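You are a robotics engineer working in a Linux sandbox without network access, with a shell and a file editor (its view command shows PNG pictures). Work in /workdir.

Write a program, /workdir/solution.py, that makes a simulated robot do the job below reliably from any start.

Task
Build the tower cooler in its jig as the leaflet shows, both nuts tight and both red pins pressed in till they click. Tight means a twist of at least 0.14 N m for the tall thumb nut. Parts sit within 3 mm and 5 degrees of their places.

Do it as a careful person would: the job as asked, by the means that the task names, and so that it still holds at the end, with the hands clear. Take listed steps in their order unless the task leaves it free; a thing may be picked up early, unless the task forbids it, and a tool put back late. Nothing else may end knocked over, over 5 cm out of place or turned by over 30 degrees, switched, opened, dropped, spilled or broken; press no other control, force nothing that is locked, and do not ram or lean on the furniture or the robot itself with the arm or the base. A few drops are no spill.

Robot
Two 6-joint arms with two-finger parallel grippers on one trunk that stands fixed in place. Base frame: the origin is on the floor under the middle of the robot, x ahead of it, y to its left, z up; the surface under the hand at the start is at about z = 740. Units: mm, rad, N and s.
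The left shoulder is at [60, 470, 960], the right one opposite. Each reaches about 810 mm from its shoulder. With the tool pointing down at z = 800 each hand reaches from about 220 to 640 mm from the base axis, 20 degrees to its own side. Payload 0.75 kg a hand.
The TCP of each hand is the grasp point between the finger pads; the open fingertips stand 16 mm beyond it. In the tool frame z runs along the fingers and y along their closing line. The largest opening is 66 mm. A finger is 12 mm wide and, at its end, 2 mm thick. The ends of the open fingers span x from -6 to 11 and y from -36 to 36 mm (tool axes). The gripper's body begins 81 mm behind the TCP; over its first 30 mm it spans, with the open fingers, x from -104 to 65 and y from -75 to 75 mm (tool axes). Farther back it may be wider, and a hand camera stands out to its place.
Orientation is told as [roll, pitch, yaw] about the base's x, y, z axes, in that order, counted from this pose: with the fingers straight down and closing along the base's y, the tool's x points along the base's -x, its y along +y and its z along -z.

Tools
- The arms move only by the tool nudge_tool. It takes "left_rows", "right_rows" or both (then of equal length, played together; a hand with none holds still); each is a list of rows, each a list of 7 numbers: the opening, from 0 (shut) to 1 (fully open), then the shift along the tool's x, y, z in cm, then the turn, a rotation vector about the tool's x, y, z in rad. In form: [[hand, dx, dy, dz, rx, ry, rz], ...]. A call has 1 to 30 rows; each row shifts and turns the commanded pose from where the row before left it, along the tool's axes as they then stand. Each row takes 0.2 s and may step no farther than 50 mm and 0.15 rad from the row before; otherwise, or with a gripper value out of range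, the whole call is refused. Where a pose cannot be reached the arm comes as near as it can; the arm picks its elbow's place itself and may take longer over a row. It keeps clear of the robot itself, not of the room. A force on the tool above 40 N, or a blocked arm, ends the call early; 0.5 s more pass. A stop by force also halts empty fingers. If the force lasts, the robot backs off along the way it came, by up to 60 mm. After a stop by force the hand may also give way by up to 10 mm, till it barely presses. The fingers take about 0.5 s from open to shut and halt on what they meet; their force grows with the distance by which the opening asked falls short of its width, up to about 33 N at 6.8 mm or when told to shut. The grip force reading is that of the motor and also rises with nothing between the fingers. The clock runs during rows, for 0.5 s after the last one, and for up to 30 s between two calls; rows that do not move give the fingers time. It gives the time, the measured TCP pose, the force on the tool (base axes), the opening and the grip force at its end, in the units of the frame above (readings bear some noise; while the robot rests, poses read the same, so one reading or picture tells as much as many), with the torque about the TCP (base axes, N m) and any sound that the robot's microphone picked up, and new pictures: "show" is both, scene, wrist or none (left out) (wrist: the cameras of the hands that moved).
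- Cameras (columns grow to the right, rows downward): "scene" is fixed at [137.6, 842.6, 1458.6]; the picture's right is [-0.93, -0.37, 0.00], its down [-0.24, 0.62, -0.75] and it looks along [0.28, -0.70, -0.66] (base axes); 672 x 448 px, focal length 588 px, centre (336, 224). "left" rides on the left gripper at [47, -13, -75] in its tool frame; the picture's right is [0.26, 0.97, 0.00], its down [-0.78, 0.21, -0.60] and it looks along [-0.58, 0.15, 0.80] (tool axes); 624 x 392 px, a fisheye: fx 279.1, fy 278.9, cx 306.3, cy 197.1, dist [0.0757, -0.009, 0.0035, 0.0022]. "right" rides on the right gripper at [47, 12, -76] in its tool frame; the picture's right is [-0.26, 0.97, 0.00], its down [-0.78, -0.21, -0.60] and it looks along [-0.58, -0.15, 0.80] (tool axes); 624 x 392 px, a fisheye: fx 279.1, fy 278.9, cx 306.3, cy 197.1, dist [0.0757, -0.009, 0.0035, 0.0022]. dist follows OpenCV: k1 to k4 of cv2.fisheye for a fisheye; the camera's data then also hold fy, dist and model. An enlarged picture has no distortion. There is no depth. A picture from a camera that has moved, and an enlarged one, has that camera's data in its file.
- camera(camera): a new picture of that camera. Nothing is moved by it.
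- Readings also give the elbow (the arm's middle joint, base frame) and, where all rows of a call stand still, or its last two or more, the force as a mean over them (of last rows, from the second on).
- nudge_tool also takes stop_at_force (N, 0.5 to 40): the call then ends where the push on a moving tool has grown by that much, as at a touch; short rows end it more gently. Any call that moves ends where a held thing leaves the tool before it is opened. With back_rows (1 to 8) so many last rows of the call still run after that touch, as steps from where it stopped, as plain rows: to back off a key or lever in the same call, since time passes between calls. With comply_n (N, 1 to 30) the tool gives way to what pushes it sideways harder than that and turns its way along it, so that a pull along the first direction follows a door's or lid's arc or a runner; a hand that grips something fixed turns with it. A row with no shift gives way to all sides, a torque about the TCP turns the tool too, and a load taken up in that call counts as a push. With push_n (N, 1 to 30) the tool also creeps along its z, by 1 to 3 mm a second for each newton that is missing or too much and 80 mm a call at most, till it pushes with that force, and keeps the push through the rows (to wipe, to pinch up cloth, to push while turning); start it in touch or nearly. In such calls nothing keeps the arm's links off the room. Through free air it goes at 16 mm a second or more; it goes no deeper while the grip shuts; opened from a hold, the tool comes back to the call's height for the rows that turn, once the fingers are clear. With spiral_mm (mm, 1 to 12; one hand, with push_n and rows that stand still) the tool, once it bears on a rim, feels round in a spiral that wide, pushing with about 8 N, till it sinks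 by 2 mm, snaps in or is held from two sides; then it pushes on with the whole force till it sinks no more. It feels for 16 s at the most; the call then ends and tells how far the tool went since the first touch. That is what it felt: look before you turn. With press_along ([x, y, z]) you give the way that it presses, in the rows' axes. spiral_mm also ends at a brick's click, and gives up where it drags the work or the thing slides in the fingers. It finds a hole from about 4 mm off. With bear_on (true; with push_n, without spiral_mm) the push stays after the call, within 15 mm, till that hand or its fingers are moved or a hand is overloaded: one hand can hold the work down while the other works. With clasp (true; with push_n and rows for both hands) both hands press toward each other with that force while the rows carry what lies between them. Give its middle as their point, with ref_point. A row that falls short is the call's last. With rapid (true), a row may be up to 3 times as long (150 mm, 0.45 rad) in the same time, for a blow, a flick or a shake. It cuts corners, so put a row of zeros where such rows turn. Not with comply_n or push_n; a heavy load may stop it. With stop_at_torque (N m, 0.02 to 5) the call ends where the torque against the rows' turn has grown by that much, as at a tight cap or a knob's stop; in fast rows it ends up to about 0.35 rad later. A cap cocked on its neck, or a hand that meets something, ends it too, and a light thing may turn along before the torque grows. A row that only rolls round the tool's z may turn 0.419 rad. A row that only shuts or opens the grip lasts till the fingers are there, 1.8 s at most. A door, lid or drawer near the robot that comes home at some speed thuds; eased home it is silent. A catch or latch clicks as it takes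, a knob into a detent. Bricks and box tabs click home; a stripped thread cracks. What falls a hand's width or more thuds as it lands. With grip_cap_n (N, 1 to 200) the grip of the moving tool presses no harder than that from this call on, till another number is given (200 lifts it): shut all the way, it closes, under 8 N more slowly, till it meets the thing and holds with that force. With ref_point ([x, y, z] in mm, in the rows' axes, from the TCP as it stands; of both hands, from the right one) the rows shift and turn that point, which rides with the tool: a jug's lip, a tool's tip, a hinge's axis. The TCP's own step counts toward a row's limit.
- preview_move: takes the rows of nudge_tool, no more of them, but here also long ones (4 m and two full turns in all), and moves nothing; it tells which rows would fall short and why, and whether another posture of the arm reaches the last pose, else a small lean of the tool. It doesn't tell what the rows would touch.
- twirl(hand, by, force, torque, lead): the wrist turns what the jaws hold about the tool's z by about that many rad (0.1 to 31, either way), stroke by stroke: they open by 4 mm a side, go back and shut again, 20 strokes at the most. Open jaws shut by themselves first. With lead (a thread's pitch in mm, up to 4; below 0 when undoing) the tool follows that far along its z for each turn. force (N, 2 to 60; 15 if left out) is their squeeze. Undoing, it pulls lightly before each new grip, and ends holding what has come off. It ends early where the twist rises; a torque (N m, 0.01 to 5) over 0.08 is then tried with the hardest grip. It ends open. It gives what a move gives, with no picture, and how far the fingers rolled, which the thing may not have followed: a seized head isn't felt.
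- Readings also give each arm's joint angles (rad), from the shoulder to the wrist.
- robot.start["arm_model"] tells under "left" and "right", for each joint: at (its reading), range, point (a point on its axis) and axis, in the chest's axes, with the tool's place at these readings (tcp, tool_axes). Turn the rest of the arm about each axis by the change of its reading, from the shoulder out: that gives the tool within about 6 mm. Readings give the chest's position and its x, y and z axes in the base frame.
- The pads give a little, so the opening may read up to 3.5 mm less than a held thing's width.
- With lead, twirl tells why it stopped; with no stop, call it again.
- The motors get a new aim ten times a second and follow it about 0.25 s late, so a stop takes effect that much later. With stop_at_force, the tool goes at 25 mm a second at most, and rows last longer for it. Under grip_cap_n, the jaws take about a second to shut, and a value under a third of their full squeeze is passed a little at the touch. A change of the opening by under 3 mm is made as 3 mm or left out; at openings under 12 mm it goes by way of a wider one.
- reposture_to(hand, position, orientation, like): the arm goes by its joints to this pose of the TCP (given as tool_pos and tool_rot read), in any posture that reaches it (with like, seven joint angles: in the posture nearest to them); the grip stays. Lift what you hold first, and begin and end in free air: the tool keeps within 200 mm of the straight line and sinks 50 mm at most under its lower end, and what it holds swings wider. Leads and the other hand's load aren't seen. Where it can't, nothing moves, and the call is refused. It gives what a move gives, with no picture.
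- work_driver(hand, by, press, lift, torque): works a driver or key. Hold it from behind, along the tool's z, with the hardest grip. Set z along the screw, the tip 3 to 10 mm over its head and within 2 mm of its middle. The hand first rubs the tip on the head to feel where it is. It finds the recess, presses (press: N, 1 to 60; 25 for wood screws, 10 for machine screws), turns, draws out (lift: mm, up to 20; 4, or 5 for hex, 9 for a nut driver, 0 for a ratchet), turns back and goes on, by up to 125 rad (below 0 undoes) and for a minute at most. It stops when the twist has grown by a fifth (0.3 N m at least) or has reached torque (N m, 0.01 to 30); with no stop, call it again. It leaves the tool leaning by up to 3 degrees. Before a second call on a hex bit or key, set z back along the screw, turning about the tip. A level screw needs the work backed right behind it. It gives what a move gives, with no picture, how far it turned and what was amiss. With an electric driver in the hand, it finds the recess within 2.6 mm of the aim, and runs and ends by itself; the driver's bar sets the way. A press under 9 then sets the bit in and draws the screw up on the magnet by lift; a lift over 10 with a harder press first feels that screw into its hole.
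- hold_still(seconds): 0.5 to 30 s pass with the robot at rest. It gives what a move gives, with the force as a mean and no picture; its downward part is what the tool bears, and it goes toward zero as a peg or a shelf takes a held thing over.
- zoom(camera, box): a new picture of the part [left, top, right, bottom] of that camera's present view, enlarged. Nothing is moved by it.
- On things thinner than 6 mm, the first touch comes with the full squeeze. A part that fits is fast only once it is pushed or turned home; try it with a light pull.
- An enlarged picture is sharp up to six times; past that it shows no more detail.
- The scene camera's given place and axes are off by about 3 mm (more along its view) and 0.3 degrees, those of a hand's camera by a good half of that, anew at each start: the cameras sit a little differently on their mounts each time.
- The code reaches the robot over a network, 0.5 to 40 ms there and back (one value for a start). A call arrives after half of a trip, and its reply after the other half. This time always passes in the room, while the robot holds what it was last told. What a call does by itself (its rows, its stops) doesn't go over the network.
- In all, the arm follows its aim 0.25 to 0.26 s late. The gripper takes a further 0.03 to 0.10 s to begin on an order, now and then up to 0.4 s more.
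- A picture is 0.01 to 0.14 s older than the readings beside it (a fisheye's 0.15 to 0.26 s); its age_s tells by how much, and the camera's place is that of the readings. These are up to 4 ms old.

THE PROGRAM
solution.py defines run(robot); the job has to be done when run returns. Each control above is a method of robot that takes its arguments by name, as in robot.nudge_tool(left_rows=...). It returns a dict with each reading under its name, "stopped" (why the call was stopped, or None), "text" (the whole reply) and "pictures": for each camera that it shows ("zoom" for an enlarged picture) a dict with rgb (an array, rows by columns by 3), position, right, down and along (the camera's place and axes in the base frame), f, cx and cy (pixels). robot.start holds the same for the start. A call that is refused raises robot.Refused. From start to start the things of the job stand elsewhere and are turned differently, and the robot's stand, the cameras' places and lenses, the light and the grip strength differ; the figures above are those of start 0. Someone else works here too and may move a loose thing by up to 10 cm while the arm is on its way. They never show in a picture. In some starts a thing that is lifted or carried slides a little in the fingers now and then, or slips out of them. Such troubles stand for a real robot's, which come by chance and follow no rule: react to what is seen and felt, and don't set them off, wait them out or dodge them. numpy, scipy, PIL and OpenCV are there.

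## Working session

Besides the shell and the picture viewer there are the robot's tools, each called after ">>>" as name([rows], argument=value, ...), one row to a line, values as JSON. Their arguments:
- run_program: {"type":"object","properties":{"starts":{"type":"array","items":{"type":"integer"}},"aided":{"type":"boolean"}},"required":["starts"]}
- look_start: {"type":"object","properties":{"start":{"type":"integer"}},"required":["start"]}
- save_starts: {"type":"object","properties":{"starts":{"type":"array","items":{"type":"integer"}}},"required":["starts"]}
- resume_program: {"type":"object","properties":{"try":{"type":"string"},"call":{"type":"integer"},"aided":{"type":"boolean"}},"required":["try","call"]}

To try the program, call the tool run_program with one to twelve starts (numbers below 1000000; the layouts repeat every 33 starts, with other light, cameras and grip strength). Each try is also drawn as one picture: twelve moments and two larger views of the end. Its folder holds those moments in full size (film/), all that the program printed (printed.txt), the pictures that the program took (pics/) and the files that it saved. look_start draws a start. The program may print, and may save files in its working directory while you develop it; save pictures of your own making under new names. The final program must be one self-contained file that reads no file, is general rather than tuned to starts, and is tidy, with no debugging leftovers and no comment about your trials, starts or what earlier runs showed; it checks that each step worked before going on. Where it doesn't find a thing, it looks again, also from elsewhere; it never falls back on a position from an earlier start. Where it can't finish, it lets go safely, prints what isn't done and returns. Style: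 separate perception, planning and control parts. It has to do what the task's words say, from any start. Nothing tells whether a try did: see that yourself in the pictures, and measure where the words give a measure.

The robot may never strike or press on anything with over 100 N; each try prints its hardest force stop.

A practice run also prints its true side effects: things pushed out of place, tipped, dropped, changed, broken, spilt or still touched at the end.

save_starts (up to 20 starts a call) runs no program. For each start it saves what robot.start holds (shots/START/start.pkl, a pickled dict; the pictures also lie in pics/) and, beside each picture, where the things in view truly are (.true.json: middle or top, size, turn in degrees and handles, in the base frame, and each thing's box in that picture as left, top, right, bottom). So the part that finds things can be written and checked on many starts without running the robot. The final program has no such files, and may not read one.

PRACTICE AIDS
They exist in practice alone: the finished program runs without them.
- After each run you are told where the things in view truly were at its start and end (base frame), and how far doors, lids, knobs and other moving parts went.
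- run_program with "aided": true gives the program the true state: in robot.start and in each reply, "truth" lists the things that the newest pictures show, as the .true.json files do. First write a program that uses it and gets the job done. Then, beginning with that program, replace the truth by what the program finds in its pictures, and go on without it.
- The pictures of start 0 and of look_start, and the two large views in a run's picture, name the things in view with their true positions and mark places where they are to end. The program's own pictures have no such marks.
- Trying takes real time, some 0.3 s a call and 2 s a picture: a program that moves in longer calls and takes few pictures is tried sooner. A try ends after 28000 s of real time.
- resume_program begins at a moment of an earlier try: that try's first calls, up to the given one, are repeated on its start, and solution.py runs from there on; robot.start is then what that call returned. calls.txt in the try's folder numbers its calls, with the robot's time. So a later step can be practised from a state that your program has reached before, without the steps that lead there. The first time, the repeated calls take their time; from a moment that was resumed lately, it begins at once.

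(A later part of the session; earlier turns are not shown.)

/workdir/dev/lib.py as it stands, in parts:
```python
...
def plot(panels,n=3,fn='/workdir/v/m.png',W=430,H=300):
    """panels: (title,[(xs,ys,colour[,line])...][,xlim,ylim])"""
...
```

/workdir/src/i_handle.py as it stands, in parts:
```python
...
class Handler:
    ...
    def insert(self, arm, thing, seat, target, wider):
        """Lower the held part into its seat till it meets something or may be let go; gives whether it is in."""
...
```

```bash
cd /workdir; cat src/k_job.py; cat dev/x_dbg.py dev/x_run1.py; cat dev/lib.py
```

```text
# =====================================================================================
# The job, step by step
# =====================================================================================

class Job:
    def __init__(self, robot):
        self.robot, self.world, self.to_do, self.done = robot, World(robot.start), leaflet_steps(), []
        self.arms = [Arm(robot, self.world, hand) for hand in self.world.hands]
        self.scout = Scout(self.world, self.arms)
        self.planner = Planner(self.world, self.scout.table)
        self.tower = self.handler = self.seat = self.trouble = None

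    def persist(self, action, *args, tries=8):
        """Do the action; after a mishap, find out how things stand and do it again."""
        self.trouble = None
        for _ in range(tries):
            try:
                if self.trouble:
                    self.recover()
                return action(*args)
            except (Mishap, self.robot.Refused) as trouble:
                print(f"{trouble}; trying again")
                debug("TROUBLE", repr(trouble))
                self.trouble = trouble
        raise Stuck(str(self.trouble))

    def recover(self):
        """Free the hands, and find what has gone astray."""
        astray = [self.trouble.thing] if isinstance(self.trouble, Misplaced) else []
        for arm in self.arms:
            if arm.parked or self.handler is None:
                continue
            load = arm.hand.load
            arm.reposture(arm.hand.reading)
            if load and not arm.holds():
                astray += self.account_for(load)
            self.handler.rise_clear(arm)
            if arm.hand.load:
                self.handler.lay_down(arm, load, self.planner.resting_poses(Room(self.world), load, load.middle()))
        for thing in astray:
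            self.scout.find_again(thing)

    def account_for(self, thing):
        """A part that has slipped is looked for in its seat if it was over it; else it is astray."""
        seat, T = self.seat or self.to_do[0], inv(self.tower.jig.T) @ thing.where()
        target = min(seat.T @ seat.kind.twins, key=lambda twin: norm(gap(twin, T)[3:]))
        if thing.kind is seat.kind and norm((T - target)[:2, 3]) < 4:
            self.tower.enter(seat, thing, target)
            return []
        self.world.forget(thing)
        return [thing]

    def loose(self, kind):
        """The parts of the kind that are still to be built in; one that is stuck in the jig comes first."""
        things = [thing for thing in self.world.all(kind) if thing not in self.tower.parts.values()]
        return [thing for thing in things if thing.parent is self.tower.jig] or things

    def make_way(self):
        """Move the parts that the growing tower would shut in to where they can be reached."""
        for index, seat in enumerate(self.to_do):
            if self.to_do[index - 1].kind is not seat.kind:
                for thing in self.loose(seat.kind):
                    move = self.planner.rescue(thing, seat, self.to_do[:index])
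                    if move:
                        debug("RESCUE", thing.kind, thing.middle(), move.hand.name, move.target[:3, 3])
                        arm = self.scout.call(move.hand)
                        self.handler.pick(arm, thing, move.grip)
                        self.handler.lay_down(arm, thing, [move.target])

    def fetch(self, seat):
        """Get a part for the seat into a grip in which it can be seated."""
        for _ in range(8):
            if not self.scout.seek(seat.kind, sum(other.kind is seat.kind for other in self.tower.parts) + 1):
                raise Stuck(f"no {seat.kind} was found")
            thing, move, direct = self.planner.choose(self.loose(seat.kind), seat)
            if move is None:
                self.handler.drag(thing)
                continue
            debug("MOVE", thing.kind, thing.middle(), move.hand.name, "direct" if direct else "relay", round(move.cost, 1), "lean", np.degrees(lean_of(thing.where() @ move.grip.T)).round(), np.degrees(lean_of(move.grip.T)).round())
            arm = self.scout.call(move.hand)
            self.handler.pick(arm, thing, move.grip)
            if direct:
                return arm, thing
            self.handler.lay_down(arm, thing, [move.target])
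        raise Stuck(f"the {seat.kind} could not be brought within reach")

    def fit_part(self, seat):
        """Seat the part unless it is there, check it, and fasten it if it is a nut or a pin."""
        handler, tower, self.seat = self.handler, self.tower, seat
        if seat not in tower.parts:
            handler.seat_part(*self.fetch(seat), seat)
        sits = handler.inspect(seat, seat.travel)
        if not sits and not seat.travel and tower.in_line(seat):
            handler.poke(seat, (4, 7))
            sits = handler.inspect(seat)
        if not sits and not (seat.travel and tower.in_line(seat)):
            tower.parts.pop(seat)
            raise Mishap(f"the {seat.kind} does not sit in its place")
        if seat.travel:
            (screw_down if seat.kind is NUT else press_home)(handler, seat)
        tower.settle(seat)

    def take_step(self, seat):
        """Fit a part, after checking the loose ones that it will shut in, and after a mishap the last one too."""
        if seat not in self.tower.parts:
            for other in self.done:
                if not other.travel and (seat.covers(other) or self.trouble and other is self.done[-1]):
                    self.fit_part(other)
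        self.fit_part(seat)

    def prepare(self):
        self.persist(self.scout.survey, tries=4)
        self.tower = Tower(self.world)
        self.handler = Handler(self.scout, self.planner, self.tower)
        self.persist(self.make_way)

    def build(self):
        self.prepare()
        while self.to_do:
            self.advance()

    def advance(self):
        for arm in self.arms:
            arm.clicks = 0
        self.persist(self.take_step, self.to_do[0])
        self.done.append(self.to_do.pop(0))

    def withdraw(self):
        """Put down what is still held, and take both hands away."""
        for arm in self.arms:
            try:
                if arm.hand.load:
                    self.trouble = None
                    self.recover()
                self.scout.park(arm)
            except (Mishap, Stuck, self.robot.Refused) as trouble:
                print(trouble)
import pickle, time, os, sys, traceback
np.set_printoptions(precision=2,suppress=True,linewidth=200)
_LOG=[None]; _ST=dict(calls=0,t=0.0,views=0,job=None,t0=time.time())
def debug(*a):
    if _LOG[0] is None: _LOG[0]=open('log.txt','w',buffering=1)
    print('[%d %.0f]'%(_ST['calls'],_ST['t']),*a,file=_LOG[0])
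def show(d): return np.r_[d[:3],np.degrees(d[3:])].round(1)
def debug_view(world,v,tag):
    im=(255*(v.rgb/255.)**.7).astype('u1'); shown=[]
    for t in world.things:
        if t.kind is LEAFLET or (isinstance(t.parent,Hand) and t.parent is not v.hand): continue
        T=world.expect(v,t)[0]
        m=carry(T,t.shape.middle)
        if m[2]<0 or np.abs(v.pixels(m)-312).max()>312+t.shape.radius*v.f/max(m[2],20): continue
        shown.append((t.kind.name,T,'held' if t.parent is v.hand else t.parent and t.parent.kind.name))
        P,uv,n=edge_samples(v,t.shape,T,world.in_front(v,t.shape,T,(t,)),count=500,pitch=5)
        for x,y in uv.round().astype(int): im[y:y+2,x:x+1]=(0,255,0) if t.parent is v.hand else (255,0,255)
    cv2.putText(im,'%d %s'%(_ST['calls'],tag),(4,16),0,.6,(255,255,0),2)
    os.makedirs('ov',exist_ok=True); _ST['views']+=1
    cv2.imwrite('ov/%04d_%s%d.jpg'%(_ST['calls'],tag,_ST['views']%10),im[...,::-1],[1,92])
    os.makedirs('raw',exist_ok=True)
    pickle.dump(dict(jpg=cv2.imencode('.jpg',v.rgb[...,::-1],[1,95])[1],f=v.f,centre=v.centre,at=v.at,things=shown,screens=[T for _,T,_ in v.screens],hand=v.hand.name,mount=v.hand.mount.T),open('raw/%04d_%s%d.pkl'%(_ST['calls'],tag,_ST['views']%10),'wb'))
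class Spy:
    def __init__(self,robot): self.r=robot; self.start=robot.start; self.Refused=robot.Refused
    def __getattr__(self,name):
        def call(**k):
            out=getattr(self.r,name)(**k); _ST['calls']+=1; _ST['t']=out.get('t',_ST['t']); _ST['last']=out
            extra={a:b for a,b in out.items() if not a.startswith(('left_','right_','chest')) and a not in('t','text','pictures','truth','stopped') and 'joints allow' not in a and 'times; it' not in a and 'so far' not in a}
            if extra: debug('EXTRA',name,extra)
            if out.get('stopped'): debug('STOPPED',name,out['stopped'])
            return out
        return call
_KINDS={k.name:k for k in FIXTURES+PARTS}
class _P(pickle.Pickler):
    def persistent_id(self,o):
        if isinstance(o,Spy): return ('robot',)
        if isinstance(o,Kind): return ('kind',o.name)
        if isinstance(o,type) and o.__name__ in globals() and globals()[o.__name__] is o and o.__module__==Kind.__module__: return ('class',o.__name__)
        for k in _KINDS.values():
            if o is k.shape: return ('shape',k.name)
    def reducer_override(self,o):
        c=type(o)
        if not isinstance(o,type) and c.__module__==Kind.__module__ and c is not Kind and hasattr(o,'__dict__') and not callable(o):
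            return object.__new__,(c,),o.__dict__
        return NotImplemented
def save_state(job,name):
    for a in job.arms: a.reply={k:v for k,v in a.reply.items() if k not in('pictures','truth','arm_model')}
    job.trouble=None
    with open(name,'wb') as f: _P(f).dump((job,_ST['calls']))
def load_state(name,robot):
    class U(pickle.Unpickler):
        def persistent_load(self,p): return robot if p[0]=='robot' else _KINDS[p[1]] if p[0]=='kind' else _KINDS[p[1]].shape if p[0]=='shape' else globals()[p[1]]
    job,_ST['calls']=U(open(name,'rb')).load()
    for h in job.world.hands: h.chain.offset=h.offset
    return job
def checkpoint(job):
    n=19-len(job.to_do); save_state(job,'ck_%02d.pkl'%n); debug('CHECKPOINT',n,'call',_ST['calls'],'cpu %.0f'%time.process_time(),'wall %.0f'%(time.time()-_ST['t0']))

_ARM=[]
def debug_arm(a):
    _ARM.append((_ST['calls'],a.name,a.command.copy(),a.goal.copy(),a.hand.reading.copy(),a.heading.copy(),a.trailing(a.goal),a.reply[a.name+'_force'],a.reply[a.name+'_torque'],a.hand.load and a.hand.load.kind.name))
def upgrade(job):
    new=leaflet_steps(); n=19-len(job.to_do)
    job.tower.parts={next(q for q in new if q.kind is s.kind and norm((q.home-s.home)[:3,3])<2):t for s,t in job.tower.parts.items()}
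    job.to_do,job.done,job.seat,job.trouble=new[n:],new[:n],None,None
    for t in job.world.things: t.__dict__.setdefault('tints',[]); t.__dict__.setdefault('to_go',0.)
    for a in job.arms: a.clicks=0
def begin(robot):
    """A fresh job, or the one named in resume.txt when the robot's clock has run."""
    if robot.start.get('t',0)>1:
        job=load_state(open('/workdir/resume.txt').read().strip(),robot); debug('RESUMED',len(job.to_do)); upgrade(job)
        for a in job.arms: a.reply=dict(a.reply,**robot.start)
        if not hasattr(job,'scene_lens'): job.scene_lens=pickle.load(open('/workdir/shots/%s/start.pkl'%open('/workdir/resume.txt').read().split('start')[1].split('/')[0],'rb'))['pictures']['scene']
        return job,False
    job=Job(robot); job.scene_lens={k:v for k,v in robot.start['pictures']['scene'].items() if k!='rgb'}
    return job,True
def finish():
    pickle.dump(_ARM,open('arm.pkl','wb'))

def peek(job,tag,point,radius=60):
    import json
    lens=job.scene_lens
    C=camera_pose(lens); m=carry(inv(C),point); uv=m[:2]/m[2]*lens['f']+(lens['cx'],lens['cy']); h=radius*lens['f']/m[2]
    im=job.robot.zoom(camera='scene',box=[float(v) for v in (uv[0]-h,uv[1]-h,uv[0]+h,uv[1]+h)])['pictures']['zoom']['rgb']
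    im=(255*(im/255.)**.8).astype('u1'); cv2.putText(im,'%d %s'%(_ST['calls'],tag),(4,16),0,.6,(255,255,0),2)
    os.makedirs('ov',exist_ok=True); cv2.imwrite('ov/%04d_peek.jpg'%_ST['calls'],im[...,::-1],[1,92])
def run(robot):
    robot=Spy(robot); job,fresh=begin(robot)
    try:
        if fresh:
            job.prepare()
            for h in job.world.hands: debug(h.name,np.degrees(h.offset.value),show(gap(h.given_mount,h.mount.T)))
        while job.to_do:
            checkpoint(job)
            job.advance()
            peek(job,'done',job.tower.jig.T[:3,3]+(0,0,70),110)
        checkpoint(job)
    except Exception as e:
        debug(traceback.format_exc()); print(repr(e), 'at step', 19-len(job.to_do))
    try: job.withdraw()
    except Exception as e: debug(traceback.format_exc()); print(repr(e))
    finish()
import glob, os, pickle, sys, time
os.environ['OPENBLAS_NUM_THREADS']='1'
for _f in sorted(glob.glob('/workdir/src/*.py')): exec(compile(open(_f).read(),_f,'exec'))
np.set_printoptions(precision=2,suppress=True,linewidth=200)
def mont(ims,n,fn,scale=1):
    H=max(i.shape[0] for i in ims); W=max(i.shape[1] for i in ims)
    ims=[np.pad(i,((0,H-i.shape[0]),(0,W-i.shape[1]),(0,0))) for i in ims]
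    while len(ims)%n: ims.append(ims[0]*0)
    m=np.vstack([np.hstack(ims[i:i+n]) for i in range(0,len(ims),n)])
    if scale!=1: m=cv2.resize(m,None,fx=scale,fy=scale,interpolation=cv2.INTER_AREA if scale<1 else cv2.INTER_CUBIC)
    cv2.imwrite(fn,m[...,::-1])
def gam(im,g=0.6): return (255*(im/255.)**g).astype('u1')
def campose(p): 
    R=np.array([p['right'],p['down'],p['along']]).T; u,_,v=np.linalg.svd(R); return pose(u@v,p['position'])
def draw(im,view,shape,T,others=(),col=(255,0,255),k=1):
    P,uv,n=edge_samples(view,shape,T,others,count=1500,pitch=4/k)
    for u in (uv+.5)*k-.5:
        x,y=int(round(u[0])),int(round(u[1])); im[y,x]=col
    return im
def load5(s): return pickle.load(open(f'/workdir/runs/005_start{s}/data.pkl','rb'))
DEBUG=[0]
def debug(*a):
    if DEBUG[0]: print(*a)
def mkview(world,rec):
    tag,h,reading,width,pic=rec[:5]
    hand=[x for x in world.hands if x.name==h][0]
    v=View(pic,None); v.hand,v.reading=hand,reading
    v.screens=[(shape,inv(hand.mount.T)@T,2.0) for shape,T in fingers_at(width)]
    world.aim_view(v); return v
def overlay(world,v,things=None):
    im=gam(v.rgb,.7).copy()
    for t in things or world.things:
        if isinstance(t.parent,Hand) and t.parent is not v.hand: continue
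        T=world.expect(v,t)[0]
        try: draw(im,v,t.shape,T,world.in_front(v,t.shape,T,(t,)))
        except Exception as e: pass
    return im
def load_ck(path):
    g=globals(); src=open('/workdir/dev/x_dbg.py').read(); keep={k:g[k] for k in ('debug','debug_view','show') if k in g}
    exec(src,g); g.update(keep); return load_state(path,None)
def plot(panels,n=3,fn='/workdir/v/m.png',W=430,H=300):
    """panels: (title,[(xs,ys,colour[,line])...][,xlim,ylim])"""
    ims=[]; C=dict(r=(220,0,0),g=(0,150,0),b=(0,0,230),k=(0,0,0),m=(200,0,200),o=(255,140,0),c=(0,170,170))
    for p in panels:
        im=np.full((H,W,3),255,'u1'); X=np.concatenate([np.asarray(s[0],float) for s in p[1]]); Y=np.concatenate([np.asarray(s[1],float) for s in p[1]])
        xl=p[2] if len(p)>2 and p[2] else (X.min(),X.max()+1e-9); yl=p[3] if len(p)>3 and p[3] else (Y.min(),Y.max()+1e-9)
        f=lambda x,y:(int(40+(x-xl[0])/(xl[1]-xl[0])*(W-50)),int(H-22-(y-yl[0])/(yl[1]-yl[0])*(H-42)))
        for lim,hor in((xl,0),(yl,1)):
            st=10**np.floor(np.log10((lim[1]-lim[0])/3)); st*=5 if (lim[1]-lim[0])/st>20 else 2 if (lim[1]-lim[0])/st>9 else 1
            for v in np.arange(np.ceil(lim[0]/st)*st,lim[1],st):
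                a,b=(f(xl[0],v),f(xl[1],v)) if hor else (f(v,yl[0]),f(v,yl[1])); cv2.line(im,a,b,(225,225,225))
                cv2.putText(im,'%g'%round(v,6),(2,a[1]+4) if hor else (a[0]-10,H-6),0,.38,(0,0,0))
        for s in p[1]:
            pts=[f(x,y) for x,y in zip(s[0],s[1]) if np.isfinite(x+y)]
            for q in pts: cv2.circle(im,q,1 if len(pts)>150 else 2,C[s[2]],-1)
            if len(s)>3: cv2.polylines(im,[np.array(pts)],False,C[s[2]])
        cv2.putText(im,p[0],(50,14),0,.5,(0,0,0)); ims.append(im)
    mont(ims,n,fn)
KINDS={k.name:k for k in FIXTURES+PARTS}
def load_raw(path):
    d=pickle.load(open(path,'rb')); c=d['centre']+.5
    v=View(dict(rgb=cv2.imdecode(d['jpg'],1)[...,::-1].copy(),f=d['f'],cx=c[0],cy=c[1]),d['at'])
    v.screens=[(s,T,2.0) for s,T in zip(FINGERS,d['screens'])]; v.things=[(KINDS[n],T,p) for n,T,p in d['things']]; v.mount=d['mount']
    return v
```

```bash
cd /workdir; cat dev/build.py dev/ed.py dev/names.py; cat dev/lg dev/wr; cat dev/ovm.py; grep -n "debug\|show(" src/*.py | wc -l; grep -n "debug" src/*.py | grep -v ":\s*debug"
```

```text
"""build.py [driver.py]: concatenate src/*.py (and a dev driver) into solution.py"""
import glob, sys
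text = ''.join(open(f).read() for f in sorted(glob.glob('/workdir/src/*.py')))
for f in sys.argv[1:]: text += '\n\n' + open('/workdir/dev/' + f).read()
compile(text, 'solution.py', 'exec')
open('/workdir/solution.py', 'w').write(text)
print(len(text.splitlines()), 'lines')
def _p(path):
    return '/workdir/src/'+path+('' if path.endswith('.py') else '.py')
def sub(path, old, new):
    p=_p(path); s=open(p).read()
    assert s.count(old)==1,(s.count(old),old[:70]); open(p,'w').write(s.replace(old,new))
def cut(path, start, end, new):
    """Replace from `start` up to (not including) `end`; end=None means to the end of the file."""
    p=_p(path); s=open(p).read()
    assert s.count(start)==1,(s.count(start),start); a=s.index(start); b=len(s) if end is None else s.index(end,a+1)
    open(p,'w').write(s[:a]+new+s[b:])
"""names.py file: undefined globals, unused globals and attributes that are never defined or never used"""
import ast,sys,builtins,symtable,re,collections
src=open(sys.argv[1] if len(sys.argv)>1 else '/workdir/solution.py').read(); top=symtable.symtable(src,'s','exec')
defined={s.get_name() for s in top.get_symbols() if s.is_assigned() or s.is_imported() or s.is_namespace()}|set(dir(builtins))
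def walk(t):
    for s in t.get_symbols():
        if s.is_global() and s.is_referenced() and s.get_name() not in defined: print('undefined',s.get_name(),'in',t.get_name())
    for c in t.get_children(): walk(c)
walk(top)
words=collections.Counter(re.findall(r'\w+',src)); tree=ast.parse(src)
names={n.name for n in ast.walk(tree) if isinstance(n,(ast.FunctionDef,ast.ClassDef))}|{n.attr for n in ast.walk(tree) if isinstance(n,ast.Attribute) and isinstance(n.ctx,ast.Store)}|{n.id for n in ast.walk(tree) if isinstance(n,ast.Name) and isinstance(n.ctx,ast.Store)}
print('once:',sorted(n for n in names if words[n]==1))
own={'self','arm','hand','world','tower','scout','planner','handler','thing','seat','chain','room','table','view','job','move','grip','kind'}
print('attr?',sorted({n.attr for n in ast.walk(tree) if isinstance(n,ast.Attribute) and n.attr not in names and (getattr(n.value,'id',None) in own or getattr(n.value,'attr',None) in own)}))
#!/bin/bash
# lg run start [from-regex] : short log
grep -v -e blob -e "so far" -e "joints allow" -e "times; it" /workdir/runs/$1_start$2/log.txt | sed 's/  */ /g' | cut -c1-200
#!/bin/bash
# wr run start : compact nut-turning log
/workdir/dev/lg $1 $2 | awk '/screw |stroke |TROUBLE|seated fit|CHECKPOINT [567] /{if(on||/screw |CHECKPOINT 5/){on=1; printf "\n%s\n",$0}} /CHECKPOINT 7 /{exit} /wrung/{printf "%s:%s%s/%s ", $4, ($5>6?"L":""), $6,$7 ($NF=="True"?"!":"")}' | grep -v '^$' | fold -w 220
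"""ovm.py run start call call ... [-s size] : montage of overlay pictures -> v/m.png"""
import sys,glob,cv2,numpy as np
a=sys.argv[1:]; size=480
if '-s' in a: i=a.index('-s'); size=int(a[i+1]); del a[i:i+2]
fs=[]; run,start=a[0],a[1]
for c in a[2:]:
    if c.startswith('s') and c[1:].isdigit(): start=c[1:]; continue
    fs+=sorted(glob.glob(f'/workdir/runs/{run}_start{start}/ov/'+('%04d_*'%int(c) if c.isdigit() else '*'+c+'*')))
ims=[cv2.imread(f) for f in fs]; ims=[cv2.resize(i,(size,int(size*i.shape[0]/i.shape[1])),interpolation=cv2.INTER_AREA if size<i.shape[1] else cv2.INTER_CUBIC) for i in ims]
H=max(i.shape[0] for i in ims); ims=[np.pad(i,((0,H-i.shape[0]),(0,0),(0,0))) for i in ims]
n=max(1,min(len(ims),1900//size if len(ims)!=4 else (4 if size<=475 else 2)))
while len(ims)%n: ims.append(ims[0]*0)
cv2.imwrite('/workdir/v/m.png',np.vstack([np.hstack(ims[i:i+n]) for i in range(0,len(ims),n)])); print([f.split('/')[-1] for f in fs])
35
```

```bash
cd /workdir; for s in 3 5 6 10 11 18 16; do echo "== $s"; grep "twists\|TROUBLE\|heard\|screw\|DRAG\|nut height\|RESCUE" runs/026_start$s/log.txt | cut -c1-200; tail -1 runs/026_start$s/log.txt | cut -c1-150; done
```

```text
== 3
[229 282] screw left 160.0 0.05575537723045417
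[288 406] twists 0.54 [0.32 0.34]
[292 412] nut height -0.48478330741176023
[340 491] screw left 115.0 0.06767674133153033
[418 639] twists 0.34 [0.17 0.39 0.2  0.16 0.31]
[422 645] nut height 0.035842905841196426
[457 676] DRAG copper pack [242.13 299.95 744.2 ] left [20.47 21.93  0.  ] 4.000000000000042
[805 1074] EXTRA nudge_tool {'heard': 'snap'}
[849 1127] EXTRA nudge_tool {'heard': 'snap'}
[855 1133] CHECKPOINT 19 call 855 cpu 78 wall 2042
== 5
[238 284] screw right 160.0 0.26519234980654355
[300 417] twists 0.19 [0.17 0.33 0.25]
[304 422] nut height -0.037103134295289664
[348 487] screw right 25.0 20.20614957811774
[592 822] twists 0.43 [0.1  0.18 0.15 0.06 0.26 0.11 0.11 0.21]
[596 829] nut height -0.07828187425923261
[797 1045] DRAG aluminium pack [610.17 -24.23 744.21] left [-3.74 69.9   0.  ] 44.0
[965 1234] TROUBLE Mishap('the pin has not clicked')
[977 1242] EXTRA nudge_tool {'heard': 'snap'}
[1019 1291] EXTRA nudge_tool {'heard': 'snap'}
[1023 1294] CHECKPOINT 19 call 1023 cpu 86 wall 2342
== 6
[47 95] RESCUE cover [551.22  85.74 747.98] left [350. 225. 740.]
[260 321] screw left 165.0 2.1026205940495135
[321 447] twists 0.54 [0.31 0.27]
[325 453] nut height -0.20103986103332616
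[371 546] screw left 25.0 20.048559612896355
[800 1072] twists -1.7 [-0.06  0.08  0.03 -0.03  0.12 -0.06 -0.04  0.06 -0.04 -0.06  0.09 -0.05  0.01  0.07 -0.06  0.01  0.1  -0.03  0.04  0.12 -0.01  0.03  0.13  0.09  0.11  0.07  0.04  0.14  0.16  0
[804 1078] nut height 0.13291187134090876
[1136 1429] TROUBLE Mishap('the red pin lies otherwise than it seemed')
[1187 1492] EXTRA nudge_tool {'heard': 'snap'}
[1225 1535] EXTRA nudge_tool {'heard': 'snap'}
[1229 1537] CHECKPOINT 19 call 1229 cpu 106 wall 2814
== 10
[257 343] screw right 165.0 1.066547016821437
[350 505] twists 0.28 [0.17 0.15 0.15 0.2  0.19 0.13 0.17 0.11 0.22]
[354 513] nut height 0.464273405679954
[357 533] TROUBLE Misplaced('the thumb nut is not where it was')
[402 606] screw right 29.999999999999996 19.08143029356576
[710 1028] twists -1.19 [-0.01  0.09  0.05  0.01  0.07  0.02  0.03  0.12 -0.02  0.07  0.14  0.01  0.06  0.13  0.03  0.05  0.14  0.07  0.09  0.1   0.09  0.14  0.19  0.08  0.14  0.13  0.08  0.15  0.13  
[714 1034] nut height -0.6218066960213768
[1092 1472] TROUBLE Mishap('the pin has not clicked')
[1102 1480] EXTRA nudge_tool {'heard': 'snap'}
[1143 1555] TROUBLE Mishap('the right arm was stopped: out of reach')
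[1165 1590] TROUBLE Mishap('the red pin lies otherwise than it seemed')
[1231 1674] EXTRA nudge_tool {'heard': 'snap'}
[1235 1676] CHECKPOINT 19 call 1235 cpu 127 wall 3001
== 11
[48 82] TROUBLE Mishap('the base slipped out of the right hand')
[237 278] screw right 160.0 0.00878261310137067
[301 405] twists 0.82 [0.28 0.23]
[305 412] nut height -0.30200037050008177
[330 438] screw right 80.0 7.934390188512463
[413 591] twists 0.74 [0.2  0.28 0.15 0.24]
[417 597] nut height -1.005257010535832
[428 611] TROUBLE Mishap('the copper pack slipped out of the right hand')
[584 772] TROUBLE Misplaced('the aluminium pack is not where it was')
[652 847] DRAG aluminium pack [576.71  56.39 744.21] left [-73.27  32.13   0.  ] 24.000000000000004
[842 1086] EXTRA nudge_tool {'heard': 'snap'}
[857 1118] TROUBLE Mishap('the fan does not sit in its place')
[941 1214] EXTRA nudge_tool {'heard': 'snap'}
[945 1216] CHECKPOINT 19 call 945 cpu 79 wall 2266
== 18
[224 276] screw right 110.0 11.894835722777099
[302 422] twists 1.0 [0.15 0.12 0.16 0.3  0.23]
[306 429] nut height 0.12076001941770187
[351 486] screw left 65.0 10.79444837352838
[468 681] twists 0.02 [0.19 0.05 0.15 0.23 0.08 0.12 0.28]
[472 688] nut height 0.17804352288417746
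[832 1076] EXTRA nudge_tool {'heard': 'snap'}
[878 1134] EXTRA nudge_tool {'heard': 'snap'}
[882 1136] CHECKPOINT 19 call 882 cpu 67 wall 2115
== 16
[192 227] TROUBLE Misplaced('the thumb nut is not where it was')
[226 278] screw left 165.0 9.140483779994682
[310 434] twists 0.76 [0.19 0.27 0.21 0.14 0.28]
[314 440] nut height -0.3463656036376008
[363 548] TROUBLE Mishap('the thumb nut slipped out of the left hand')
[376 592] TROUBLE Mishap('the hand met something on its way to the thumb nut')
[463 753] TROUBLE Misplaced('the thumb nut is not where it was')
[533 888] screw left 20.0 26.151226363242692
[821 1293] TROUBLE Mishap('the fingers have missed the nut')
[824 1294] screw left 20.0 26.153671708932546
[842 1313] TROUBLE Mishap('the fingers have missed the nut')
[847 1320] screw left 25.0 26.14609427885296
[876 1358] TROUBLE Mishap('the fingers have missed the nut')
[881 1365] screw left 25.0 26.144755904525063
[911 1402] TROUBLE Mishap('the fingers have missed the nut')
[918 1412] screw left 25.0 26.148504513133254
[938 1437] TROUBLE Mishap('the fingers have missed the nut')
```

```bash
cd /workdir; dev/wr 026 16 | cut -c1-230 | tail -42; ls runs/026_start16/ov | tail -20
```

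```text
[461 749] seated fit 0.12 175 [0. 0. 6.3 0. 0. 0. ]
[463 753] seated fit 0.17 186 [0. 0. 6.3 0. 0. 0. ]
[463 753] TROUBLE Misplaced('the thumb nut is not where it was')
[533 888] seated fit 0.68 179 [-0.1 0.7 5.3 0.4 0.1 0.4]
[533 888] stroke 31 597 -0.5 2.4524717453451106
[533 888] screw left 20.0 26.151226363242692
6.3:L0.069/20.7 6.25:L0.049/21.0 6.21:L0.075/20.7 6.16:L0.097/20.9 6.11:L0.127/20.7 6.06:L0.03/20.9 6.02:L0.081/20.8 5.97:L0.077/20.8 5.92:L0.032/21.1 5.87:L0.09/20.6 5.83:L0.084/21.0 5.78:L0.044/20.6 5.73:L0.11/21.0 5.6
8:L0.096/20.7 5.64:L0.059/20.9 5.59:L0.095/20.7 5.54:L0.076/20.7 5.49:L0.096/20.6 5.45:L0.066/20.7 5.4:L0.112/20.7 5.35:L0.076/21.0 5.3:L0.105/20.6 5.26:L0.086/20.9 5.21:L0.046/20.5 5.16:L0.061/20.8 5.11:L0.165/20.5 5.07
:L0.108/20.7 5.02:L0.114/20.4 4.97:L0.073/20.7 4.92:L0.096/20.5 4.88:L0.046/20.8 4.83:L0.059/20.5 4.78:L0.078/20.5 4.73:L0.084/20.9 4.69:L0.169/20.6 4.64:L0.118/20.9 4.59:L0.066/20.5 4.54:L0.086/20.7 4.5:L0.114/20.5 4.45
:L0.053/20.5 4.4:L0.093/20.4 4.36:L0.124/20.5 4.31:L0.095/20.5 4.26:L0.075/20.5 4.21:L0.094/20.4 4.17:L0.106/20.4 4.12:L0.052/20.6 4.07:L0.076/20.4 4.02:L0.08/20.5 3.98:L0.048/20.5 3.93:L0.063/20.9 3.88:L0.097/20.4 3.83:
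L0.034/20.9 3.79:L0.102/20.5 3.74:L0.061/20.7 3.69:L0.069/20.5 3.64:L0.128/20.6 3.6:L0.132/20.6 3.55:L0.114/20.6 3.5:L0.097/20.5 3.45:L0.102/20.6 3.41:L0.137/20.8 3.36:L0.079/20.5 3.31:L0.107/20.4 3.26:L0.095/20.4 3.22:L
0.153/20.9 3.17:L0.11/20.4 3.12:L0.12/20.9 3.07:L0.117/20.6 3.03:L0.124/20.7 2.98:L0.077/20.7 2.93:L0.085/20.5 2.88:L0.124/21.0 2.84:L0.083/20.4 2.79:L0.138/20.9 2.74:L0.101/20.6 2.69:L0.092/20.6 2.65:L0.11/20.9 2.6:L0.0
95/20.5 2.55:L0.083/20.9 2.51:L0.098/20.4 2.46:L0.172/20.9 2.41:L0.094/20.5 2.36:L0.099/20.6 2.32:L0.075/20.5 2.27:L0.057/20.4 2.22:L0.116/20.4 2.17:L0.138/20.5 2.13:L0.165/20.4 2.08:L0.044/20.5 2.03:L0.154/20.9 1.98:L0.
138/20.5 1.94:L0.105/20.7 1.89:L0.106/20.4 1.84:L0.143/20.8 1.79:L0.097/20.6 1.75:L0.041/20.6 1.7:L0.083/20.7 1.65:L0.102/20.5 1.6:L0.14/21.0 1.56:L0.145/20.4 1.51:L0.102/20.7 1.46:L0.144/20.4 1.41:L0.095/20.7 1.37:L0.12
1/20.6 1.32:L0.116/20.6 1.27:L-0.006/20.6 1.22:L0.054/20.4 1.18:L0.133/20.9 1.13:L0.104/20.4 1.08:L0.068/20.9 1.03:L0.094/20.4 0.99:L0.076/20.8 0.94:L0.07/20.4 0.89:L0.094/20.8 0.84:L0.081/20.5 0.8:L0.07/20.6 0.75:L0.134
/20.4 0.7:L0.104/20.8 0.66:L0.109/20.5 0.61:L0.081/20.5 0.56:L0.105/20.6 0.51:L0.129/20.4 0.47:L0.135/20.4 0.42:L0.056/20.5 0.37:L0.148/20.4 0.32:L0.09/20.5 0.28:L0.14/21.0 0.23:L0.119/20.4 0.18:L0.125/20.8 0.13:L0.067/2
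0.5 0.09:L-0.006/20.5 0.04:L0.106/20.9 -0.01:L0.249/20.6 -0.06:L0.261/20.6 -0.1:L0.275/20.4 -0.15:L0.012/0.0! 
[821 1293] TROUBLE Mishap('the fingers have missed the nut')
[824 1294] seated fit 0.59 108 [-0.8 0.7 4.7 1. -2. -0.6]
[824 1294] stroke 31 597 -0.5 2.4524717453451106
[824 1294] screw left 20.0 26.153671708932546
-0.15:L0.31/20.5 -0.2:0.036/0.0 
[842 1313] TROUBLE Mishap('the fingers have missed the nut')
[845 1315] seated fit 0.64 105 [-0.2 -2. -0.4 -2.1 4.4 0.5]
[847 1320] seated fit 0.73 146 [ 1.6 -0.4 -1.5 -0.5 -1. 0. ]
[847 1320] stroke 31 597 -0.5 3.0655896816813883
[847 1320] screw left 25.0 26.14609427885296
-0.2:L0.104/20.9 -0.26:L0.262/20.9 -0.32:L0.311/20.8 -0.38:0.102/20.8 -0.39:-0.015/20.6 -0.4:0.073/20.5 -0.41:L0.145/0.0 
[876 1358] TROUBLE Mishap('the fingers have missed the nut')
[879 1360] seated fit 0.64 99 [-0.3 -0.3 -0.4 1.7 3.9 1.7]
[881 1365] seated fit 0.75 150 [ 1.4 -0.6 -1.3 -0.3 -0.3 -0.2]
[881 1365] stroke 31 597 -0.5 3.0655896816813883
[881 1365] screw left 25.0 26.144755904525063
-0.41:L0.302/20.9 -0.46:0.137/21.0 -0.47:0.111/20.7 -0.48:0.103/20.6 -0.49:L0.085/20.7! -0.49:0.039/20.4 -0.5:0.102/20.2 -0.51:0.026/20.0 -0.52:L0.147/0.0 
[911 1402] TROUBLE Mishap('the fingers have missed the nut')
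[914 1404] seated fit 0.65 160 [-0.7 -0.1 2.7 -0.2 0.6 0.5]
[916 1409] seated fit 0.74 149 [ 1.3 -0.7 -1.3 -0.3 -0.4 1.1]
[918 1412] seated fit 0.59 178 [-0.8 -0.5 4.8 -0.4 -1.1 1. ]
[918 1412] stroke 31 597 -0.5 3.0655896816813883
[918 1412] screw left 25.0 26.148504513133254
-0.52:L0.463/20.7 -0.58:0.121/20.9 -0.59:0.146/20.7 -0.6:0.046/20.5 -0.61:L0.171/0.0 
[938 1437] TROUBLE Mishap('the fingers have missed the nut')
0474_pick7.jpg
0490_pick8.jpg
0509_pick9.jpg
0518_over0.jpg
0522_over1.jpg
0530_over2.jpg
0533_seated3.jpg
0535_pick4.jpg
0824_seated5.jpg
0826_pick6.jpg
0845_seated7.jpg
0847_seated8.jpg
0849_pick9.jpg
0879_seated0.jpg
0881_seated1.jpg
0883_pick2.jpg
0914_seated3.jpg
0916_seated4.jpg
0918_seated5.jpg
0920_pick6.jpg
```

```bash
cd /workdir; cat runs/026_start16/printed.txt | tail; ls runs/026_start16 runs/026_start16/film
```

```text
the thumb nut is not where it was; trying again
the thumb nut slipped out of the left hand; trying again
the hand met something on its way to the thumb nut; trying again
the thumb nut is not where it was; trying again
the fingers have missed the nut; trying again
the fingers have missed the nut; trying again
the fingers have missed the nut; trying again
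the fingers have missed the nut; trying again
the fingers have missed the nut; trying again
Stuck('the fingers have missed the nut') at step 6
runs/026_start16:
arm.pkl
calls.txt
ck_00.pkl
ck_01.pkl
ck_02.pkl
ck_03.pkl
ck_04.pkl
ck_05.pkl
ck_06.pkl
film
film.png
log.txt
ov
pics
printed.txt
raw
solution.py

runs/026_start16/film:
00_0s.png
01_43s.png
02_102s.png
03_146s.png
04_203s.png
05_315s.png
06_433s.png
07_745s.png
08_884s.png
09_1032s.png
10_1270s.png
11_1441s.png
```

```bash
cd /workdir; for s in 5 6 10; do echo == $s; dev/wr 026 $s | tr -d '\n' | sed 's/\[/\n[/g' | grep -v "^\[.\{0,60\}$" | tail -3 | rev | cut -c1-2300 | rev | sed 's#/[0-9.]*##g' | fold -w 240; done
```

```text
== 5
== 6
== 10bash: rev: command not found
bash: rev: command not found
bash: rev: command not found
bash: rev: command not found
bash: rev: command not found
bash: rev: command not found
```

```bash
cd /workdir; cat > dev/wp.py <<'E'
"""wp.py run:start ... : plots of the twists of each nut's strokes"""
import sys; sys.path.insert(0,'/workdir/dev')
from lib import *
panels=[]
for a in sys.argv[1:]:
    r,s=a.split(':'); cur=None
    for l in open(f'/workdir/runs/{r}_start{s}/log.txt'):
        w=l.split()
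        if len(w)>2 and w[2]=='screw':
            cur=[]; panels.append((f'{a} span {float(w[4]):.0f} lean {float(w[5]):.0f}',cur))
        if len(w)>2 and w[2]=='wrung': cur.append((float(w[3]),float(w[4]),float(w[5]),w[-1]=='True'))
out=[]
for t,c in panels:
    if not c or float(t.split()[-1])<9: continue
    c=np.array(c); n=np.arange(len(c)); L=c[:,1]>6
    ser=[(n[m],c[m,2],col) for m,col in ((L&(c[:,3]==0),'b'),(L&(c[:,3]>0),'r'),(~L,'g')) if m.any()]
    ser.append((n,c[:,0]/20,'k',1))
    out.append((t,ser,None,(-0.1,0.45)))
plot(out,3,W=600,H=280)
E
python3 dev/wp.py 026:5 026:6 026:10 026:16 026:18
```

```text
(no output)
```

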